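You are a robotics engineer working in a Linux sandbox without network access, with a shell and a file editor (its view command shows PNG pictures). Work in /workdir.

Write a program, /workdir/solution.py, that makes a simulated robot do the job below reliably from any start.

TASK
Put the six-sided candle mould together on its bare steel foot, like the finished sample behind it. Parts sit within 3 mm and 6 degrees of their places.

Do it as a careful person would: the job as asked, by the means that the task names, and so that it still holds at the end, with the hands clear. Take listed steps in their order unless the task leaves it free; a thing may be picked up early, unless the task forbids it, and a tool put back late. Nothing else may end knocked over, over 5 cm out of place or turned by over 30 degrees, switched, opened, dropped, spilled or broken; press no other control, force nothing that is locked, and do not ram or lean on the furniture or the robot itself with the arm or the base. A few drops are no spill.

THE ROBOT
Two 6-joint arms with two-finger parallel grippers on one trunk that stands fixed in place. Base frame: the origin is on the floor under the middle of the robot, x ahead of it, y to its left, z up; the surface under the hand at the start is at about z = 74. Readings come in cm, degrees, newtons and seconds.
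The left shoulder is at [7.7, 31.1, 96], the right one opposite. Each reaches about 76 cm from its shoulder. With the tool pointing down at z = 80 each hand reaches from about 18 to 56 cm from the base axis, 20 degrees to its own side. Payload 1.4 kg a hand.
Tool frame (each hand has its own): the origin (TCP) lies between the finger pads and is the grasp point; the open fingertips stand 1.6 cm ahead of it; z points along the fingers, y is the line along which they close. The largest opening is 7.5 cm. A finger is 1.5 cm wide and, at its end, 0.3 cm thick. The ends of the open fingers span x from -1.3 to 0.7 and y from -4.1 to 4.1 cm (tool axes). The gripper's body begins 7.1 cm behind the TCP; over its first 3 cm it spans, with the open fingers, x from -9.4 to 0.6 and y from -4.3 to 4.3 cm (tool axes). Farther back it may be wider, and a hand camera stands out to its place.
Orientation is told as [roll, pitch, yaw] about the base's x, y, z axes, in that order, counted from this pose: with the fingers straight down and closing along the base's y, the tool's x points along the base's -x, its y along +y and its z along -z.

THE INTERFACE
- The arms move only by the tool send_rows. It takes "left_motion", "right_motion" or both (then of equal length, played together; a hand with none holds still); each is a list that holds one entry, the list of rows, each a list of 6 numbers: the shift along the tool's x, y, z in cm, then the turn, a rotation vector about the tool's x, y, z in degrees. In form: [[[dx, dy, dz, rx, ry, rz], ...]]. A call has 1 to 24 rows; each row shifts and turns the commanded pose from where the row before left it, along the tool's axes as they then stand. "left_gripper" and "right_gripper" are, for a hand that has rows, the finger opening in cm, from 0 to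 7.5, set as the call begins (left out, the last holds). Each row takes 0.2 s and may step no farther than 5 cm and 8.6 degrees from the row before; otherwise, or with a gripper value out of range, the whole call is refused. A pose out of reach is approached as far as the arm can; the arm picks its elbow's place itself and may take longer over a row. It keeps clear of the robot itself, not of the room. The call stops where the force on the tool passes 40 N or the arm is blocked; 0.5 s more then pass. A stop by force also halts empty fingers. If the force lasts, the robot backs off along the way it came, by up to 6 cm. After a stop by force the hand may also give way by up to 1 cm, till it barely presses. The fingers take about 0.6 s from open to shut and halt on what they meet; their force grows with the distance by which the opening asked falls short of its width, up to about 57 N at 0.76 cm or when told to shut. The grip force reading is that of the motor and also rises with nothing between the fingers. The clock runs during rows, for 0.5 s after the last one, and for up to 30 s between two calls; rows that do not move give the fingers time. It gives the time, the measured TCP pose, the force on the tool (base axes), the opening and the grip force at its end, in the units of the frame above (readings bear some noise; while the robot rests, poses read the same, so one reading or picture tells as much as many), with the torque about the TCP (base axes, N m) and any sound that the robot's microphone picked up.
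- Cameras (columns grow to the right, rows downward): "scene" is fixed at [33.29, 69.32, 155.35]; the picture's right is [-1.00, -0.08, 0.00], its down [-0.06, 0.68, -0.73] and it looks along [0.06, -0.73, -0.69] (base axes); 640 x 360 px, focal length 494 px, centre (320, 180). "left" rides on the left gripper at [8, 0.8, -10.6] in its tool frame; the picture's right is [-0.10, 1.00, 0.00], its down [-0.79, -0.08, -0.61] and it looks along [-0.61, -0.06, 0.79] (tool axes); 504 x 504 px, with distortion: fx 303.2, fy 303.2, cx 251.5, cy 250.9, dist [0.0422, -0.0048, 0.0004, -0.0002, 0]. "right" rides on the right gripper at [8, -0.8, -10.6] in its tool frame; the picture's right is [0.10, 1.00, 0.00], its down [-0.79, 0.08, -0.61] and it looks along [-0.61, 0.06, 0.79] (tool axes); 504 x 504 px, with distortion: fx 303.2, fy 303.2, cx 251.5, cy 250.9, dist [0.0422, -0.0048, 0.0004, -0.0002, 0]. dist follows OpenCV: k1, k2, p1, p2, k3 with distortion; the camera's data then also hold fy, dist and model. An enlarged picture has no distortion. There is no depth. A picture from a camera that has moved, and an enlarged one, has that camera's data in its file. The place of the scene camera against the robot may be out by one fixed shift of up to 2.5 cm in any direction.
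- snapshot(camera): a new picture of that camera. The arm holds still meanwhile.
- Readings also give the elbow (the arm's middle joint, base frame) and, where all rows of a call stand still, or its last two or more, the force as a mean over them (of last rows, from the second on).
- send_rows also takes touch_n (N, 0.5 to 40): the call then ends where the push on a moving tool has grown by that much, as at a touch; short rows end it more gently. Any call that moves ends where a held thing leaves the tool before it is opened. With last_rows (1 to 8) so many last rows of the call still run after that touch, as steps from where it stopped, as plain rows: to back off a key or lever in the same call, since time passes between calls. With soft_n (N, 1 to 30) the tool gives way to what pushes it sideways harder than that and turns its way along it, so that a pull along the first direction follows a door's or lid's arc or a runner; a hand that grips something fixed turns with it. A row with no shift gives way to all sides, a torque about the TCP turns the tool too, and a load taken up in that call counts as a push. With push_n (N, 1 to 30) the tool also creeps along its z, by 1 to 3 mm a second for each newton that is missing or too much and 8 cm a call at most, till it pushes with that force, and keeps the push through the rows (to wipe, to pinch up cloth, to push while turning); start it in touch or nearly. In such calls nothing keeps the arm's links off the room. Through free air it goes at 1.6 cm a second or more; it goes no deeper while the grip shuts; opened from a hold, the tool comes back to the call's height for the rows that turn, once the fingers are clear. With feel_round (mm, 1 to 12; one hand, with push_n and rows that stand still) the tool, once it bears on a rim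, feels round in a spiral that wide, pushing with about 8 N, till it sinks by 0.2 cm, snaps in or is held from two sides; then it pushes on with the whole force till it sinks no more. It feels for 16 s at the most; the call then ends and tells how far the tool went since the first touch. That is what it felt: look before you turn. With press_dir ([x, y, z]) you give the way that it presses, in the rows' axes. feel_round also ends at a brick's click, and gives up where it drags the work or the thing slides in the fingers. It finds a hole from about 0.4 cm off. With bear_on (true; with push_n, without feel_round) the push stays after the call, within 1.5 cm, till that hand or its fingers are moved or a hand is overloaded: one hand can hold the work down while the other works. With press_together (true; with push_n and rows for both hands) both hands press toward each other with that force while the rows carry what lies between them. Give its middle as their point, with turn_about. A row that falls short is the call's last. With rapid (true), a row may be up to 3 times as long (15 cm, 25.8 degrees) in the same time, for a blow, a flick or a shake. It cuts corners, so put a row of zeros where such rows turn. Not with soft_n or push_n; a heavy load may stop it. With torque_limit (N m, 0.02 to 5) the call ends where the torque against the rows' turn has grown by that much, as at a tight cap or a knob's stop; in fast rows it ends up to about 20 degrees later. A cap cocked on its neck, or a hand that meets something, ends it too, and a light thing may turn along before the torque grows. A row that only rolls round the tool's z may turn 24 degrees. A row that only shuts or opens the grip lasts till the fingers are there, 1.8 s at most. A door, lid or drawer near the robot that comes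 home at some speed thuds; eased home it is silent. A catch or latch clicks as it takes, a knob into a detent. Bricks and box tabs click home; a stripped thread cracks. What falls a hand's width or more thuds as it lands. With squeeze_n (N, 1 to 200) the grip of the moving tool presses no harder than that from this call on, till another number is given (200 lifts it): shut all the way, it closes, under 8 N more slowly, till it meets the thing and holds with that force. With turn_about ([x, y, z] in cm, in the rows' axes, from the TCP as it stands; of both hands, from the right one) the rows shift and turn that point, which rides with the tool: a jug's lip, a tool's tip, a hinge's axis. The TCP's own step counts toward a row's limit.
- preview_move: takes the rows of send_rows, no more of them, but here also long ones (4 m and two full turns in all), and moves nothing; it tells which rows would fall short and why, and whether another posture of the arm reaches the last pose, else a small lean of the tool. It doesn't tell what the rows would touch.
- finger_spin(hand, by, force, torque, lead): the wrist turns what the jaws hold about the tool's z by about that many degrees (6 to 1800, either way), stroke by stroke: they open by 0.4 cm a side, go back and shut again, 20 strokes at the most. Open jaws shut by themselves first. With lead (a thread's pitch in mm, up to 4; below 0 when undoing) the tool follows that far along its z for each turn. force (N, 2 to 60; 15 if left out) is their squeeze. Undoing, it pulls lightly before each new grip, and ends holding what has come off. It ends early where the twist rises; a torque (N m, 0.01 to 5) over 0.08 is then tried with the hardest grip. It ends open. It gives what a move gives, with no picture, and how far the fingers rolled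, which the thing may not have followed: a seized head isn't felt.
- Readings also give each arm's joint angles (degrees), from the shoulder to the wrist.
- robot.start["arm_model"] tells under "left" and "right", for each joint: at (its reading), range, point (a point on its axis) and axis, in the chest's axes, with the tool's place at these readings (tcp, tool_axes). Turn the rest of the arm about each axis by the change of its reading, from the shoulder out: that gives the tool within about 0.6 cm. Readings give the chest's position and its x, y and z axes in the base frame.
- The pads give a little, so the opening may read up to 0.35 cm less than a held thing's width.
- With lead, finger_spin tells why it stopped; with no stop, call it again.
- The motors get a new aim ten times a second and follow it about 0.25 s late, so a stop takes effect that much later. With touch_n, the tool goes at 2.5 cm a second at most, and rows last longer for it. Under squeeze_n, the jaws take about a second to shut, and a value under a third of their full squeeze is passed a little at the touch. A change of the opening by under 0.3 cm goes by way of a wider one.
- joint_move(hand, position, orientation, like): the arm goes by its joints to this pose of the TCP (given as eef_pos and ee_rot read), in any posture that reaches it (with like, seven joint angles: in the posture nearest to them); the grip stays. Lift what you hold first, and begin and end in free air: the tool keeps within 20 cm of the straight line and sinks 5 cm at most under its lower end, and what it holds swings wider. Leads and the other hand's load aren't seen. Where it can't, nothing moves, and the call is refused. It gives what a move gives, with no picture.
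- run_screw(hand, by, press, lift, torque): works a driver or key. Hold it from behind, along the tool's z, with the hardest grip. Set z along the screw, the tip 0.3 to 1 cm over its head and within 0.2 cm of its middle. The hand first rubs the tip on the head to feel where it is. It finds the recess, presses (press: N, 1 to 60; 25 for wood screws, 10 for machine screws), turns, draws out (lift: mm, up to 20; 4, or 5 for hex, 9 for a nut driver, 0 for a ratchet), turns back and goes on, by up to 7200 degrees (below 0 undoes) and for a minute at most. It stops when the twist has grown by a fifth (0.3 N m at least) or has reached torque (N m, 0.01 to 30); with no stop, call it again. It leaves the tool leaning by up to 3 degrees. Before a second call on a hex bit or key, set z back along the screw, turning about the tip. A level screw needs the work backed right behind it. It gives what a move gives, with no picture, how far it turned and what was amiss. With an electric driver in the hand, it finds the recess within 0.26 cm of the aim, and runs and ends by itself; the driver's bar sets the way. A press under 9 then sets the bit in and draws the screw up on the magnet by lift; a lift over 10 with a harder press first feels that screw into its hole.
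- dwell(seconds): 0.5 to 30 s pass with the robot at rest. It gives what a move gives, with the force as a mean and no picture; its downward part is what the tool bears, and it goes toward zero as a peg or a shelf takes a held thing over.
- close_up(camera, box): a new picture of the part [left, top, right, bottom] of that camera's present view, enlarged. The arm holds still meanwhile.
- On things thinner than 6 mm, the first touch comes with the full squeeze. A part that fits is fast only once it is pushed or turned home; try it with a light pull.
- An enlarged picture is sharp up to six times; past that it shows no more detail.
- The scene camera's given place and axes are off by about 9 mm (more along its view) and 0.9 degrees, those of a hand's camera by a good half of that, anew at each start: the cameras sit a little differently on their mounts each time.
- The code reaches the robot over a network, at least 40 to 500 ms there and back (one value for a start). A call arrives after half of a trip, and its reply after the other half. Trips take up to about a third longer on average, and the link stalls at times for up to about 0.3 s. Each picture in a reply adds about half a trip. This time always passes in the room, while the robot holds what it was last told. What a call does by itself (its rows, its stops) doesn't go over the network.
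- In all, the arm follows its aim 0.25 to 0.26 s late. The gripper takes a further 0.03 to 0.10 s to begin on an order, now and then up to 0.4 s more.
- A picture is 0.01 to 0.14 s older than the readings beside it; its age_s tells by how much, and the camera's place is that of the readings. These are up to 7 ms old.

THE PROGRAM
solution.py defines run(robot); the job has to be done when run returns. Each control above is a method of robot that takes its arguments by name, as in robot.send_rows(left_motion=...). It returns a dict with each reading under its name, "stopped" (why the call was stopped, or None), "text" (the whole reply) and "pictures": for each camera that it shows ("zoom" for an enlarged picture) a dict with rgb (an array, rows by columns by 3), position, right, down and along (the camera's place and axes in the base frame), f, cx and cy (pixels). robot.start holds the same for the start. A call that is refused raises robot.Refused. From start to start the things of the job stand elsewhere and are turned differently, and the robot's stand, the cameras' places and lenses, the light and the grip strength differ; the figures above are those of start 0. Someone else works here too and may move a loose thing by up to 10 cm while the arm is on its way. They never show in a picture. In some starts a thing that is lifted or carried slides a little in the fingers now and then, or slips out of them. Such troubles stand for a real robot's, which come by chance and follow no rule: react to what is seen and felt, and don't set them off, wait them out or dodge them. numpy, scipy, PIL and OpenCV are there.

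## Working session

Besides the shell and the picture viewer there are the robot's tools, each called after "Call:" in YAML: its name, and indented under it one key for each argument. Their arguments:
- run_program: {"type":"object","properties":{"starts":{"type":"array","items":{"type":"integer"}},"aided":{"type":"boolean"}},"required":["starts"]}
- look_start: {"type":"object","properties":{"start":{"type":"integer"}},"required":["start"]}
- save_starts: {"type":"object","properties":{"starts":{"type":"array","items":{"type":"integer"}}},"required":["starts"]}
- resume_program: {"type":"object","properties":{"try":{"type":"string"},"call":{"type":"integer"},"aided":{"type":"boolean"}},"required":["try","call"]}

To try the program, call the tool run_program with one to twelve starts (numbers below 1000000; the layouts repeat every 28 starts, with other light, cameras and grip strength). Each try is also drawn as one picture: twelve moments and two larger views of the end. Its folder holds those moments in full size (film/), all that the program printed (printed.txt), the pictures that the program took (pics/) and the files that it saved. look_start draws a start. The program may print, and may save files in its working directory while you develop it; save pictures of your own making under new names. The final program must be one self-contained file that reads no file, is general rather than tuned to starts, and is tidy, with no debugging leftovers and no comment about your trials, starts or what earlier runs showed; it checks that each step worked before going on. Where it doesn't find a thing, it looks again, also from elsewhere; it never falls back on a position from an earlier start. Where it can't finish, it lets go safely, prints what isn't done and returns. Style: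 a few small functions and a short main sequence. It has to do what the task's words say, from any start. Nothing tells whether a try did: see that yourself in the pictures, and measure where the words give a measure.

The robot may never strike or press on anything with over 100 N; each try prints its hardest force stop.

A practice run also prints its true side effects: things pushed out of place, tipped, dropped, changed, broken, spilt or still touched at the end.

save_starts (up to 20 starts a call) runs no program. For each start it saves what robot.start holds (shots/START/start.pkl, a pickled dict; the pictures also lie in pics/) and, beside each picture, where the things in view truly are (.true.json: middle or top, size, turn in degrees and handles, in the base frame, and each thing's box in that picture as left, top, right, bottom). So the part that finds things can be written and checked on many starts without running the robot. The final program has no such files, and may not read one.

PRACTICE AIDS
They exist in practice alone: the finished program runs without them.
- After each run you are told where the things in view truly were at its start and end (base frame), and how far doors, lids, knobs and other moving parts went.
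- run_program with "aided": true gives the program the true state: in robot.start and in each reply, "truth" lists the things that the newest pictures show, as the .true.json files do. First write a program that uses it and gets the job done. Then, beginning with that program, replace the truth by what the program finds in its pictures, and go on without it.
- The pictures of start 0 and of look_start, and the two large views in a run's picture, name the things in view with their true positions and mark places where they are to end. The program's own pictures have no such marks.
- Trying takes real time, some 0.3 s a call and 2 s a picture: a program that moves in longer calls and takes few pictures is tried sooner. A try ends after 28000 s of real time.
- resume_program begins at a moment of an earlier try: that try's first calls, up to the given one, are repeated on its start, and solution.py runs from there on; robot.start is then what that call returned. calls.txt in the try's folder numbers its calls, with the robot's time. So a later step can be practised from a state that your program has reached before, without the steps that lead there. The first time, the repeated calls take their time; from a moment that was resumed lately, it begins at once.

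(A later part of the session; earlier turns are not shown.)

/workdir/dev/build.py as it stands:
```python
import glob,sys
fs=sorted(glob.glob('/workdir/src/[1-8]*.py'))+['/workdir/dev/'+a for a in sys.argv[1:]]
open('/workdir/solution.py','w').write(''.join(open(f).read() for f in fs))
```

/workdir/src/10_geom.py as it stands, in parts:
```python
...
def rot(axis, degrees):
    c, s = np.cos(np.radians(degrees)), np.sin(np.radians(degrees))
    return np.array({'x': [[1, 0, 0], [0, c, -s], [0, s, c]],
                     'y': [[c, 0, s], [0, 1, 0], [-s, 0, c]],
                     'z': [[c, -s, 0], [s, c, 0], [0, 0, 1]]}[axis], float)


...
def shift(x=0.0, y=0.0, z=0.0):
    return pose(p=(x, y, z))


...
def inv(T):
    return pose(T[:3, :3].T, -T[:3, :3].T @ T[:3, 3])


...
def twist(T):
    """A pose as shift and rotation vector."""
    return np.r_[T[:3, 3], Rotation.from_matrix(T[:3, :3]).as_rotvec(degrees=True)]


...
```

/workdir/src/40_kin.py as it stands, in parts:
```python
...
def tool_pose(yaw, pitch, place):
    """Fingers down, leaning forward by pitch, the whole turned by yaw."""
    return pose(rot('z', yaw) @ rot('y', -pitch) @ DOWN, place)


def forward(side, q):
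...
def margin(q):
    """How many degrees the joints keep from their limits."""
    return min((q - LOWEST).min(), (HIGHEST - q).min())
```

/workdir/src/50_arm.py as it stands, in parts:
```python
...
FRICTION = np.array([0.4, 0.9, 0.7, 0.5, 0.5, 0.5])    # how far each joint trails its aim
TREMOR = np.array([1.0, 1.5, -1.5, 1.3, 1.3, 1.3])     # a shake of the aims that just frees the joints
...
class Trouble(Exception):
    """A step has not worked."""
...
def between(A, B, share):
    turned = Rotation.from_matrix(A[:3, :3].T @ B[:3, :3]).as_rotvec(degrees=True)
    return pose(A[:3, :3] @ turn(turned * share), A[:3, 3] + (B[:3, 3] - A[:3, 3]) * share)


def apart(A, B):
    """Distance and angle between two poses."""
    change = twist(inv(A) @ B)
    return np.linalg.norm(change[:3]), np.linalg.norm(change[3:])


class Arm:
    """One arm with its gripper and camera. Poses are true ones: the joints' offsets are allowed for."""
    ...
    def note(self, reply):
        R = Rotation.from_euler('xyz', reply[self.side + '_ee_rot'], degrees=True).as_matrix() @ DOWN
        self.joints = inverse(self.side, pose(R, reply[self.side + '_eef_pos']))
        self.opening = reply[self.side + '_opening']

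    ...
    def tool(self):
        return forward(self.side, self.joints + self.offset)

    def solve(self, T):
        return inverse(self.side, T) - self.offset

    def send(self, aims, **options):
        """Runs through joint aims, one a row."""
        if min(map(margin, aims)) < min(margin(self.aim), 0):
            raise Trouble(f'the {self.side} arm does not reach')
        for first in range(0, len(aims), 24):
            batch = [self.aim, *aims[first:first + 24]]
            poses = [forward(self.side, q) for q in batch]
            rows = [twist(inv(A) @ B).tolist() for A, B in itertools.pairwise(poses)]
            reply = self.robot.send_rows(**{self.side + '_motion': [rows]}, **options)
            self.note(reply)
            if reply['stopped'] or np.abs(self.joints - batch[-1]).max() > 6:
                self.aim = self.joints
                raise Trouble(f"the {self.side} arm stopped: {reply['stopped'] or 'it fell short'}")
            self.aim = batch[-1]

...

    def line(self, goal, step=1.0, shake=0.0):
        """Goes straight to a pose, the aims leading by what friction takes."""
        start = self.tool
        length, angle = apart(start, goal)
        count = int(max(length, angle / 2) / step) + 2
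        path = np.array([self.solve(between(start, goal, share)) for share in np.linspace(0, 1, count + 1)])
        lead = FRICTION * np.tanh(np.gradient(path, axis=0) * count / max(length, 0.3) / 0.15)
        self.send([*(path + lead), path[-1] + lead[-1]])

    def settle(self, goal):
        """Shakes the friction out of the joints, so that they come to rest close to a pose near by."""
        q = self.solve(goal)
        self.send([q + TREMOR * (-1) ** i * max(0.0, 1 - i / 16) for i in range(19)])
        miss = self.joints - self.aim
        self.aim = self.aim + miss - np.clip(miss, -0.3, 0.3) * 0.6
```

Call:
run_program:
  starts: [24,9]
  aided: true

```text
start 24: the program crashed; ended at 86 s after 28 calls; force stops 0; side effects: none; picture: runs/011_start24/film.png
truly, at the start (base frame, cm): brass wick pin middle [49.6, -16.4, 80.7], turned -73.0 degrees; clear mould half middle [38.1, 18.1, 78.2], turned 137.0 degrees; clear mould half middle [47.0, 12.5, 78.2], turned 92.0 degrees; red collar middle [27.1, 5.9, 74.7], turned -124.0 degrees; black centring cap middle [29.6, -12.1, 74.8], turned 157.0 degrees; mould foot middle [40.0, -1.0, 75.4], turned -90.0 degrees; pin block middle [49.8, -16.4, 75.3], turned -73.0 degrees; finished sample middle [57.5, 1.0, 81.9], turned -90.0 degrees; glass dome middle [42.0, -45.0, 83.1], turned -90.0 degrees
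truly, at the end (base frame, cm): brass wick pin middle [49.6, -16.4, 80.7], turned -73.0 degrees; clear mould half middle [38.1, 18.1, 78.2], turned 137.0 degrees; clear mould half middle [47.0, 12.5, 78.2], turned 92.0 degrees; red collar middle [27.1, 5.9, 74.7], turned -124.0 degrees; black centring cap middle [29.6, -12.1, 74.8], turned 157.0 degrees; mould foot middle [40.0, -1.0, 75.4], turned -90.0 degrees; finished sample middle [57.5, 1.0, 81.9], turned -90.0 degrees; pin block middle [49.8, -16.4, 75.3], turned -73.0 degrees
after swing [-0.33 -0.58  0.21  0.93 -0.45  0.27]
dwell 0.5 [-0.32 -0.57  0.17  0.96 -0.45  0.28]
dwell 1 [-0.31 -0.54  0.12  0.98 -0.45  0.29]
dwell 3 [-0.29 -0.49  0.01  1.03 -0.44  0.31]
dwell 8 [-0.24 -0.5   0.03  0.93 -0.45  0.26]
settle [-0.01  0.06  0.23 -0.09  0.04 -0.1 ] [-0.    0.03  0.09 -0.04  0.02 -0.04] [-0.05 -0.07 -0.16]
settle [-0.01  0.11  0.23 -0.14 -0.02 -0.  ] [-0.    0.04  0.09 -0.06 -0.01 -0.  ] [-0.05 -0.04 -0.19]
settle [ 0.05  0.06 -0.12  0.06  0.02  0.05] [ 0.02  0.03 -0.05  0.02  0.01  0.02] [-0.    0.05  0.01]
settle [ 0.09  0.1  -0.13  0.13 -0.01 -0.01] [ 0.03  0.04 -0.05  0.05 -0.01 -0.  ] [-0.04  0.06 -0.02]
pulse 0.7 [ 0.05  0.02 -0.03  0.03  0.18 -0.04]
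pulse 1 [ 0.09  0.06 -0.25  0.3   0.13  0.36]
pulse 1.5 [ 0.28  0.05 -0.48  0.24  0.18  0.16]
pulse 2.5 [ 0.45  0.57 -0.11 -0.02  0.49  0.34]
Traceback (most recent call last):
  File "solution.py", line 543, in run
    A.swing(q+np.random.default_rng(rep).normal(size=6)*2);A.settle(T);A.settle(T);S=A.tool;G=shift(0,0,-d)@S
                                                           ~~~~~~~~^^^
  File "solution.py", line 521, in settle
    self.send([q + TREMOR * (-1) ** i * max(0.0, 1 - i / 16) for i in range(19)])
    ~~~~~~~~~^^^^^^^^^^^^^^^^^^^^^^^^^^^^^^^^^^^^^^^^^^^^^^^^^^^^^^^^^^^^^^^^^^^^
  File "solution.py", line 493, in send
    reply = self.robot.send_rows(**{self.side + '_motion': [rows]}, **options)
Refused: row 1 steps farther than a row can; nothing moved

start 9: the program crashed; ended at 87 s after 28 calls; force stops 0; side effects: none; picture: runs/011_start9/film.png
truly, at the start (base frame, cm): brass wick pin middle [59.4, -9.0, 80.7], turned -87.0 degrees; clear mould half middle [46.2, 9.6, 78.2], turned 83.0 degrees; clear mould half middle [37.2, 11.0, 78.2], turned 157.0 degrees; red collar middle [47.2, -17.4, 74.7], turned -91.0 degrees; black centring cap middle [33.9, 2.5, 74.8], turned 1.0 degrees; mould foot middle [45.0, -1.0, 75.4], turned -90.0 degrees; finished sample middle [62.5, 1.0, 81.9], turned -90.0 degrees; glass dome middle [47.0, -45.0, 83.1], turned -90.0 degrees; pin block middle [59.6, -9.1, 75.3], turned -87.0 degrees
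truly, at the end (base frame, cm): brass wick pin middle [59.4, -9.0, 80.7], turned -87.0 degrees; clear mould half middle [46.2, 9.6, 78.2], turned 83.0 degrees; clear mould half middle [37.2, 11.0, 78.2], turned 157.0 degrees; red collar middle [47.2, -17.4, 74.7], turned -91.0 degrees; black centring cap middle [33.9, 2.5, 74.8], turned 1.0 degrees; mould foot middle [45.0, -1.0, 75.4], turned -90.0 degrees; pin block middle [59.6, -9.1, 75.3], turned -87.0 degrees; finished sample middle [62.5, 1.0, 81.9], turned -90.0 degrees; short amber wall middle [25.7, 58.0, 77.0], turned -90.0 degrees; short amber wall middle [29.9, 58.0, 77.0], turned -90.0 degrees; long amber wall middle [34.1, 58.0, 77.0], turned -90.0 degrees; long amber wall middle [38.3, 58.0, 77.0], turned -90.0 degrees; wall rest middle [32.0, 58.0, 74.9], turned -90.0 degrees; glass dome middle [47.0, -45.0, 83.1], turned -90.0 degrees
after swing [-0.1  -0.81  0.13  0.37 -0.11  0.64]
dwell 0.5 [-0.08 -0.82  0.12  0.38 -0.1   0.66]
dwell 1 [-0.07 -0.83  0.17  0.35 -0.1   0.66]
dwell 3 [-0.07 -0.72  0.02  0.48 -0.14  0.58]
dwell 8 [-0.08 -0.73  0.1   0.41 -0.15  0.57]
settle [ 0.07 -0.13  0.17 -0.05 -0.07  0.07] [ 0.03 -0.05  0.07 -0.02 -0.03  0.03] [-0.09  0.04  0.01]
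settle [-0.04  0.16  0.1  -0.16  0.04 -0.12] [-0.01  0.06  0.04 -0.06  0.02 -0.05] [ 0.03 -0.04 -0.16]
settle [ 0.01  0.19  0.08  0.03  0.04 -0.08] [ 0.    0.08  0.03  0.01  0.02 -0.03] [-0.05 -0.05 -0.19]
settle [-0.03  0.1  -0.04  0.04  0.   -0.21] [-0.01  0.04 -0.02  0.02  0.   -0.09] [ 0.02 -0.04 -0.06]
pulse 0.7 [ 0.09 -0.05  0.03  0.03  0.09 -0.01]
pulse 1 [ 0.11 -0.03 -0.16  0.19  0.04  0.11]
pulse 1.5 [ 0.27  0.24 -0.45  0.53  0.21  0.35]
pulse 2.5 [ 0.32  0.46 -0.33  0.4   0.28  0.59]
Traceback (most recent call last):
  File "solution.py", line 543, in run
    A.swing(q+np.random.default_rng(rep).normal(size=6)*2);A.settle(T);A.settle(T);S=A.tool;G=shift(0,0,-d)@S
                                                           ~~~~~~~~^^^
  File "solution.py", line 521, in settle
    self.send([q + TREMOR * (-1) ** i * max(0.0, 1 - i / 16) for i in range(19)])
    ~~~~~~~~~^^^^^^^^^^^^^^^^^^^^^^^^^^^^^^^^^^^^^^^^^^^^^^^^^^^^^^^^^^^^^^^^^^^^
  File "solution.py", line 493, in send
    reply = self.robot.send_rows(**{self.side + '_motion': [rows]}, **options)
Refused: row 1 steps farther than a row can; nothing moved
```

```bash
cd /workdir && python - <<'E'
s=open('src/50_arm.py').read()
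a=s.index('    def send(');b=s.index('    def line(')
s=s[:a]+'''    def send(self, aims, step=4.0, **options):
        """Runs through joint aims, with rows put in where two are more than a step apart."""
        way = [self.aim]
        for aim in aims:
            length, angle = apart(forward(self.side, way[-1]), forward(self.side, aim))
            count = int(max(length, angle / 1.8, np.abs(aim - way[-1]).max() / 1.2) / step) + 1
            way += list(np.linspace(way[-1], aim, count + 1)[1:])
        if min(map(margin, aims)) < min(margin(self.aim), 0):
            raise Trouble(f'the {self.side} arm does not reach')
        for first in range(0, len(way) - 1, 24):
            batch = way[first:first + 25]
            poses = [forward(self.side, q) for q in batch]
            rows = [twist(inv(A) @ B).tolist() for A, B in itertools.pairwise(poses)]
            reply = self.robot.send_rows(**{self.side + '_motion': [rows]}, **options)
            self.note(reply)
            if reply['stopped'] or np.abs(self.joints - batch[-1]).max() > 6:
                self.aim = self.joints
                raise Trouble(f"the {self.side} arm stopped: {reply['stopped'] or 'it fell short'}")
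            self.aim = batch[-1]

    def fingers(self, opening, squeeze=200):
        self.send([self.aim] * 7, **{self.side + '_gripper': opening}, squeeze_n=squeeze)

    def swing(self, goal, step=3.0):
        self.send([self.solve(goal)], step)

'''+s[b:]
open('src/50_arm.py','w').write(s)
E
cat > dev/x_move.py <<'E'

np.set_printoptions(precision=2,suppress=True,linewidth=160)
def run(robot):
    L=Arm(robot,'left');A=Arm(robot,'right')
    L.swing(tool_pose(0,12,[27,36,103]))
    T=tool_pose(30,22,[46,-2,90]);A.swing(T);q=A.solve(T);print(q)
    R=rot('z',-30);rng=np.random.default_rng(0)
    for mode in ('lead','shake.8','shake.5','lead+.4','uni'):
      for d in (0.4,1.0):
        out=[]
        for rep in range(4):
            A.send([q+rng.normal(size=6)*1]);A.settle(T)
            if mode=='uni': A.settle(shift(0,0,2)@T);A.line(T,.2);out.append('|%s'%(R@(A.tool[:3,3]-T[:3,3])*10).round().astype(int))
            S=A.tool;G=shift(0,0,-d)@S
            if mode in('lead','uni'):A.line(G,0.15)
            else:
                n=int(d/.1)+2;k={'shake.8':.8,'shake.5':.5,'lead+.4':.4}[mode];dq=A.solve(G)-A.solve(S);ld=(mode=='lead+.4')*.6*FRICTION*np.tanh(dq/d/.15)
                A.send([A.solve(between(S,G,i/n))+ld+k*TREMOR*(-1)**i for i in range(n+1)]+[A.solve(G)+ld+k*TREMOR*(-1)**(n+1)*.5,A.solve(G)+ld,A.solve(G)+ld])
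            out.append((R@(A.tool[:3,3]-G[:3,3])*10).round(1))
        print(mode,d,*out)
E
python dev/build.py x_move.py
```

```text
(no output)
```

Call:
run_program:
  starts: [24,9]
  aided: true

```text
start 24: the program ran to its end; ended at 394 s after 138 calls; force stops 0; side effects: none; picture: runs/012_start24/film.png
truly, at the start (base frame, cm): brass wick pin middle [49.6, -16.4, 80.7], turned -73.0 degrees; clear mould half middle [38.1, 18.1, 78.2], turned 137.0 degrees; clear mould half middle [47.0, 12.5, 78.2], turned 92.0 degrees; red collar middle [27.1, 5.9, 74.7], turned -124.0 degrees; black centring cap middle [29.6, -12.1, 74.8], turned 157.0 degrees; mould foot middle [40.0, -1.0, 75.4], turned -90.0 degrees; pin block middle [49.8, -16.4, 75.3], turned -73.0 degrees; finished sample middle [57.5, 1.0, 81.9], turned -90.0 degrees; glass dome middle [42.0, -45.0, 83.1], turned -90.0 degrees
truly, at the end (base frame, cm): brass wick pin middle [49.6, -16.4, 80.7], turned -73.0 degrees; clear mould half middle [38.1, 18.1, 78.2], turned 137.0 degrees; clear mould half middle [47.0, 12.5, 78.2], turned 92.0 degrees; red collar middle [27.1, 5.9, 74.7], turned -124.0 degrees; black centring cap middle [29.6, -12.1, 74.8], turned 157.0 degrees; mould foot middle [40.0, -1.0, 75.4], turned -90.0 degrees; finished sample middle [57.5, 1.0, 81.9], turned -90.0 degrees; pin block middle [49.8, -16.4, 75.3], turned -73.0 degrees
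[35.22 39.56 69.7  48.82  1.95  4.84]
lead 0.4 [-0.5  0.3 -2.2] [-1.3  0.5 -3.7] [-0.9 -0.2 -1.7] [-0.5  0.3 -2.1]
lead 1.0 [-1.7 -0.1 -1.3] [-0.3 -0.2 -0.9] [-1.3 -0.4 -0.9] [-0.9 -0.  -0.3]
shake.8 0.4 [ 1.  -0.3  3.1] [ 0.4 -1.6  2.6] [ 0.6 -0.1  1.7] [0.4 0.1 2.2]
shake.8 1.0 [-0.3  0.2  0.4] [1.4 0.4 5.8] [-1.3 -0.6 -0.9] [0.7 0.2 0.9]
shake.5 0.4 [-0.6 -0.6  1.5] [-0.3  0.6  0.2] [ 0.7 -0.   1.7] [ 1.2 -0.2  2.4]
shake.5 1.0 [ 1.5 -0.3  3.8] [ 1.8 -0.9  3.6] [1.2 0.6 3.6] [1.3 0.3 4.8]
lead+.4 0.4 [ 0.7 -0.6 -0.1] [-1.1 -0.4 -2.8] [-0.3  0.5 -1.3] [ 0.4 -0.7 -0.1]
lead+.4 1.0 [-1.  -1.1 -1.6] [ 0.3 -0.2  0.8] [ 0.5 -0.6  0.5] [ 0.1 -0.5  0.5]
uni 0.4 |[-1  0 -2] [-0.1 -0.6 -1. ] |[0 0 0] [-1.   0.1 -1.4] |[ 0  0 -1] [-0.2  0.5  0.3] |[-1 -1 -2] [-1.5  0.  -3.4]
uni 1.0 |[-1  0 -2] [-1.1  0.2 -1.5] |[-1  1  0] [ 0.3 -0.1 -0.7] |[ 0  0 -2] [-0.1  0.5  0.7] |[-1  0 -1] [-0.3  0.1 -0.8]

start 9: the program ran to its end; ended at 396 s after 138 calls; force stops 0; side effects: none; picture: runs/012_start9/film.png
truly, at the start (base frame, cm): brass wick pin middle [59.4, -9.0, 80.7], turned -87.0 degrees; clear mould half middle [46.2, 9.6, 78.2], turned 83.0 degrees; clear mould half middle [37.2, 11.0, 78.2], turned 157.0 degrees; red collar middle [47.2, -17.4, 74.7], turned -91.0 degrees; black centring cap middle [33.9, 2.5, 74.8], turned 1.0 degrees; mould foot middle [45.0, -1.0, 75.4], turned -90.0 degrees; finished sample middle [62.5, 1.0, 81.9], turned -90.0 degrees; glass dome middle [47.0, -45.0, 83.1], turned -90.0 degrees; pin block middle [59.6, -9.1, 75.3], turned -87.0 degrees
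truly, at the end (base frame, cm): brass wick pin middle [59.4, -9.0, 80.7], turned -87.0 degrees; clear mould half middle [46.2, 9.6, 78.2], turned 83.0 degrees; clear mould half middle [37.2, 11.0, 78.2], turned 157.0 degrees; red collar middle [47.2, -17.4, 74.7], turned -91.0 degrees; black centring cap middle [33.9, 2.5, 74.8], turned 1.0 degrees; mould foot middle [45.0, -1.0, 75.4], turned -90.0 degrees; pin block middle [59.6, -9.1, 75.3], turned -87.0 degrees; finished sample middle [62.5, 1.0, 81.9], turned -90.0 degrees; short amber wall middle [25.7, 58.0, 77.0], turned -90.0 degrees; short amber wall middle [29.9, 58.0, 77.0], turned -90.0 degrees; long amber wall middle [34.1, 58.0, 77.0], turned -90.0 degrees; long amber wall middle [38.3, 58.0, 77.0], turned -90.0 degrees; wall rest middle [32.0, 58.0, 74.9], turned -90.0 degrees; glass dome middle [47.0, -45.0, 83.1], turned -90.0 degrees
[35.22 39.56 69.7  48.82  1.95  4.84]
lead 0.4 [-1.9 -0.3 -3. ] [-2.1  0.1 -2. ] [-0.3  0.4  1.4] [-0.4 -0.3 -1. ]
lead 1.0 [-0.9 -0.3 -1.1] [-0.5 -0.2  0. ] [-0.7  0.   0.4] [-0.8  0.1  0.4]
shake.8 0.4 [ 0.2 -0.7  0.3] [-0.3 -0.5 -1.8] [0.5 0.5 1.5] [1.8 0.3 3.6]
shake.8 1.0 [-0.8 -0.2 -0.5] [ 0.8 -0.9  3.2] [0.8 0.2 4. ] [ 0.8 -1.5  2.9]
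shake.5 0.4 [1.6 0.1 3.3] [1.3 0.8 2.8] [ 0.7 -0.4  1.3] [ 1.3 -0.1  2.3]
shake.5 1.0 [0.3 0.2 3.4] [ 0.2 -0.6  2.7] [0.1 0.8 2. ] [0.6 0.5 3.5]
lead+.4 0.4 [-0.4  0.1 -1.5] [-0.5 -1.  -2.4] [ 0.1 -0.5  0.5] [-0.8 -0.7 -1. ]
lead+.4 1.0 [-0.6 -1.8 -0.6] [-0.7 -1.3 -0.5] [-0.4 -1.3 -1. ] [ 0.2 -0.8  1.3]
uni 0.4 |[ 0 -1  1] [-1.8  0.1 -2.5] |[0 0 0] [-0.3 -0.2  0.3] |[-1  1  0] [-1.1  0.1 -1.5] |[-1  0  1] [-1.5 -1.  -2.5]
uni 1.0 |[-1  0 -2] [-0.7 -0.3 -0.4] |[0 0 0] [-0.3  0.2  0.2] |[-1 -1  0] [-1.7 -0.1 -1.9] |[ 0 -1  1] [-0.4 -0.7 -0.2]
```

```bash
cd /workdir && ls src && cat src/50_arm.py | sed -n 1,200p && sed -n 1,12p src/10_geom.py && cat runs/012_start9/calls.txt | head -12
```

```text
10_geom.py
20_shapes.py
30_vision.py
40_kin.py
50_arm.py


# ---------------------------------------------------------------- arms

FRICTION = np.array([0.4, 0.9, 0.7, 0.5, 0.5, 0.5])    # how far each joint trails its aim
TREMOR = np.array([1.0, 1.5, -1.5, 1.3, 1.3, 1.3])     # a shake of the aims that just frees the joints
OPEN = 7.5


class Trouble(Exception):
    """A step has not worked."""


def camera_pose(picture):
    return pose(square(np.c_[picture['right'], picture['down'], picture['along']]), picture['position'])


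def between(A, B, share):
    turned = Rotation.from_matrix(A[:3, :3].T @ B[:3, :3]).as_rotvec(degrees=True)
    return pose(A[:3, :3] @ turn(turned * share), A[:3, 3] + (B[:3, 3] - A[:3, 3]) * share)


def apart(A, B):
    """Distance and angle between two poses."""
    change = twist(inv(A) @ B)
    return np.linalg.norm(change[:3]), np.linalg.norm(change[3:])


class Arm:
    """One arm with its gripper and camera. Poses are true ones: the joints' offsets are allowed for."""

    def __init__(self, robot, side):
        self.robot, self.side = robot, side
        self.note(robot.start)
        self.aim, self.offset = self.joints, np.zeros(6)
        self.told_mount = self.mount = inv(self.tool) @ camera_pose(robot.start['pictures'][side])
        self.load, self.grip = None, None    # the part in the hand and its pose in the tool frame

    def note(self, reply):
        R = Rotation.from_euler('xyz', reply[self.side + '_ee_rot'], degrees=True).as_matrix() @ DOWN
        self.joints = inverse(self.side, pose(R, reply[self.side + '_eef_pos']))
        self.opening = reply[self.side + '_opening']

    @property
    def tool(self):
        return forward(self.side, self.joints + self.offset)

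    def solve(self, T):
        return inverse(self.side, T) - self.offset

    def send(self, aims, step=4.0, **options):
        """Runs through joint aims, with rows put in where two are more than a step apart."""
        way = [self.aim]
        for aim in aims:
            length, angle = apart(forward(self.side, way[-1]), forward(self.side, aim))
            count = int(max(length, angle / 1.8, np.abs(aim - way[-1]).max() / 1.2) / step) + 1
            way += list(np.linspace(way[-1], aim, count + 1)[1:])
        if min(map(margin, aims)) < min(margin(self.aim), 0):
            raise Trouble(f'the {self.side} arm does not reach')
        for first in range(0, len(way) - 1, 24):
            batch = way[first:first + 25]
            poses = [forward(self.side, q) for q in batch]
            rows = [twist(inv(A) @ B).tolist() for A, B in itertools.pairwise(poses)]
            reply = self.robot.send_rows(**{self.side + '_motion': [rows]}, **options)
            self.note(reply)
            if reply['stopped'] or np.abs(self.joints - batch[-1]).max() > 6:
                self.aim = self.joints
                raise Trouble(f"the {self.side} arm stopped: {reply['stopped'] or 'it fell short'}")
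            self.aim = batch[-1]

    def fingers(self, opening, squeeze=200):
        self.send([self.aim] * 7, **{self.side + '_gripper': opening}, squeeze_n=squeeze)

    def swing(self, goal, step=3.0):
        self.send([self.solve(goal)], step)

    def line(self, goal, step=1.0, shake=0.0):
        """Goes straight to a pose, the aims leading by what friction takes."""
        start = self.tool
        length, angle = apart(start, goal)
        count = int(max(length, angle / 2) / step) + 2
        path = np.array([self.solve(between(start, goal, share)) for share in np.linspace(0, 1, count + 1)])
        lead = FRICTION * np.tanh(np.gradient(path, axis=0) * count / max(length, 0.3) / 0.15)
        self.send([*(path + lead), path[-1] + lead[-1]])

    def settle(self, goal):
        """Shakes the friction out of the joints, so that they come to rest close to a pose near by."""
        q = self.solve(goal)
        self.send([q + TREMOR * (-1) ** i * max(0.0, 1 - i / 16) for i in range(19)])
        miss = self.joints - self.aim
        self.aim = self.aim + miss - np.clip(miss, -0.3, 0.3) * 0.6
import functools
import itertools

import cv2
import numpy as np
from scipy.optimize import least_squares
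from scipy.spatial import cKDTree
from scipy.spatial.transform import Rotation

# ---------------------------------------------------------------- geometry (cm, degrees)

TABLE = 74.0
1 2.6 s send_rows
2 5.5 s send_rows
3 6.3 s send_rows
4 10.8 s send_rows
5 12.6 s send_rows
6 13.4 s send_rows
7 17.9 s send_rows
8 19.8 s send_rows
9 20.6 s send_rows
10 25.0 s send_rows
11 26.9 s send_rows
12 27.8 s send_rows
```

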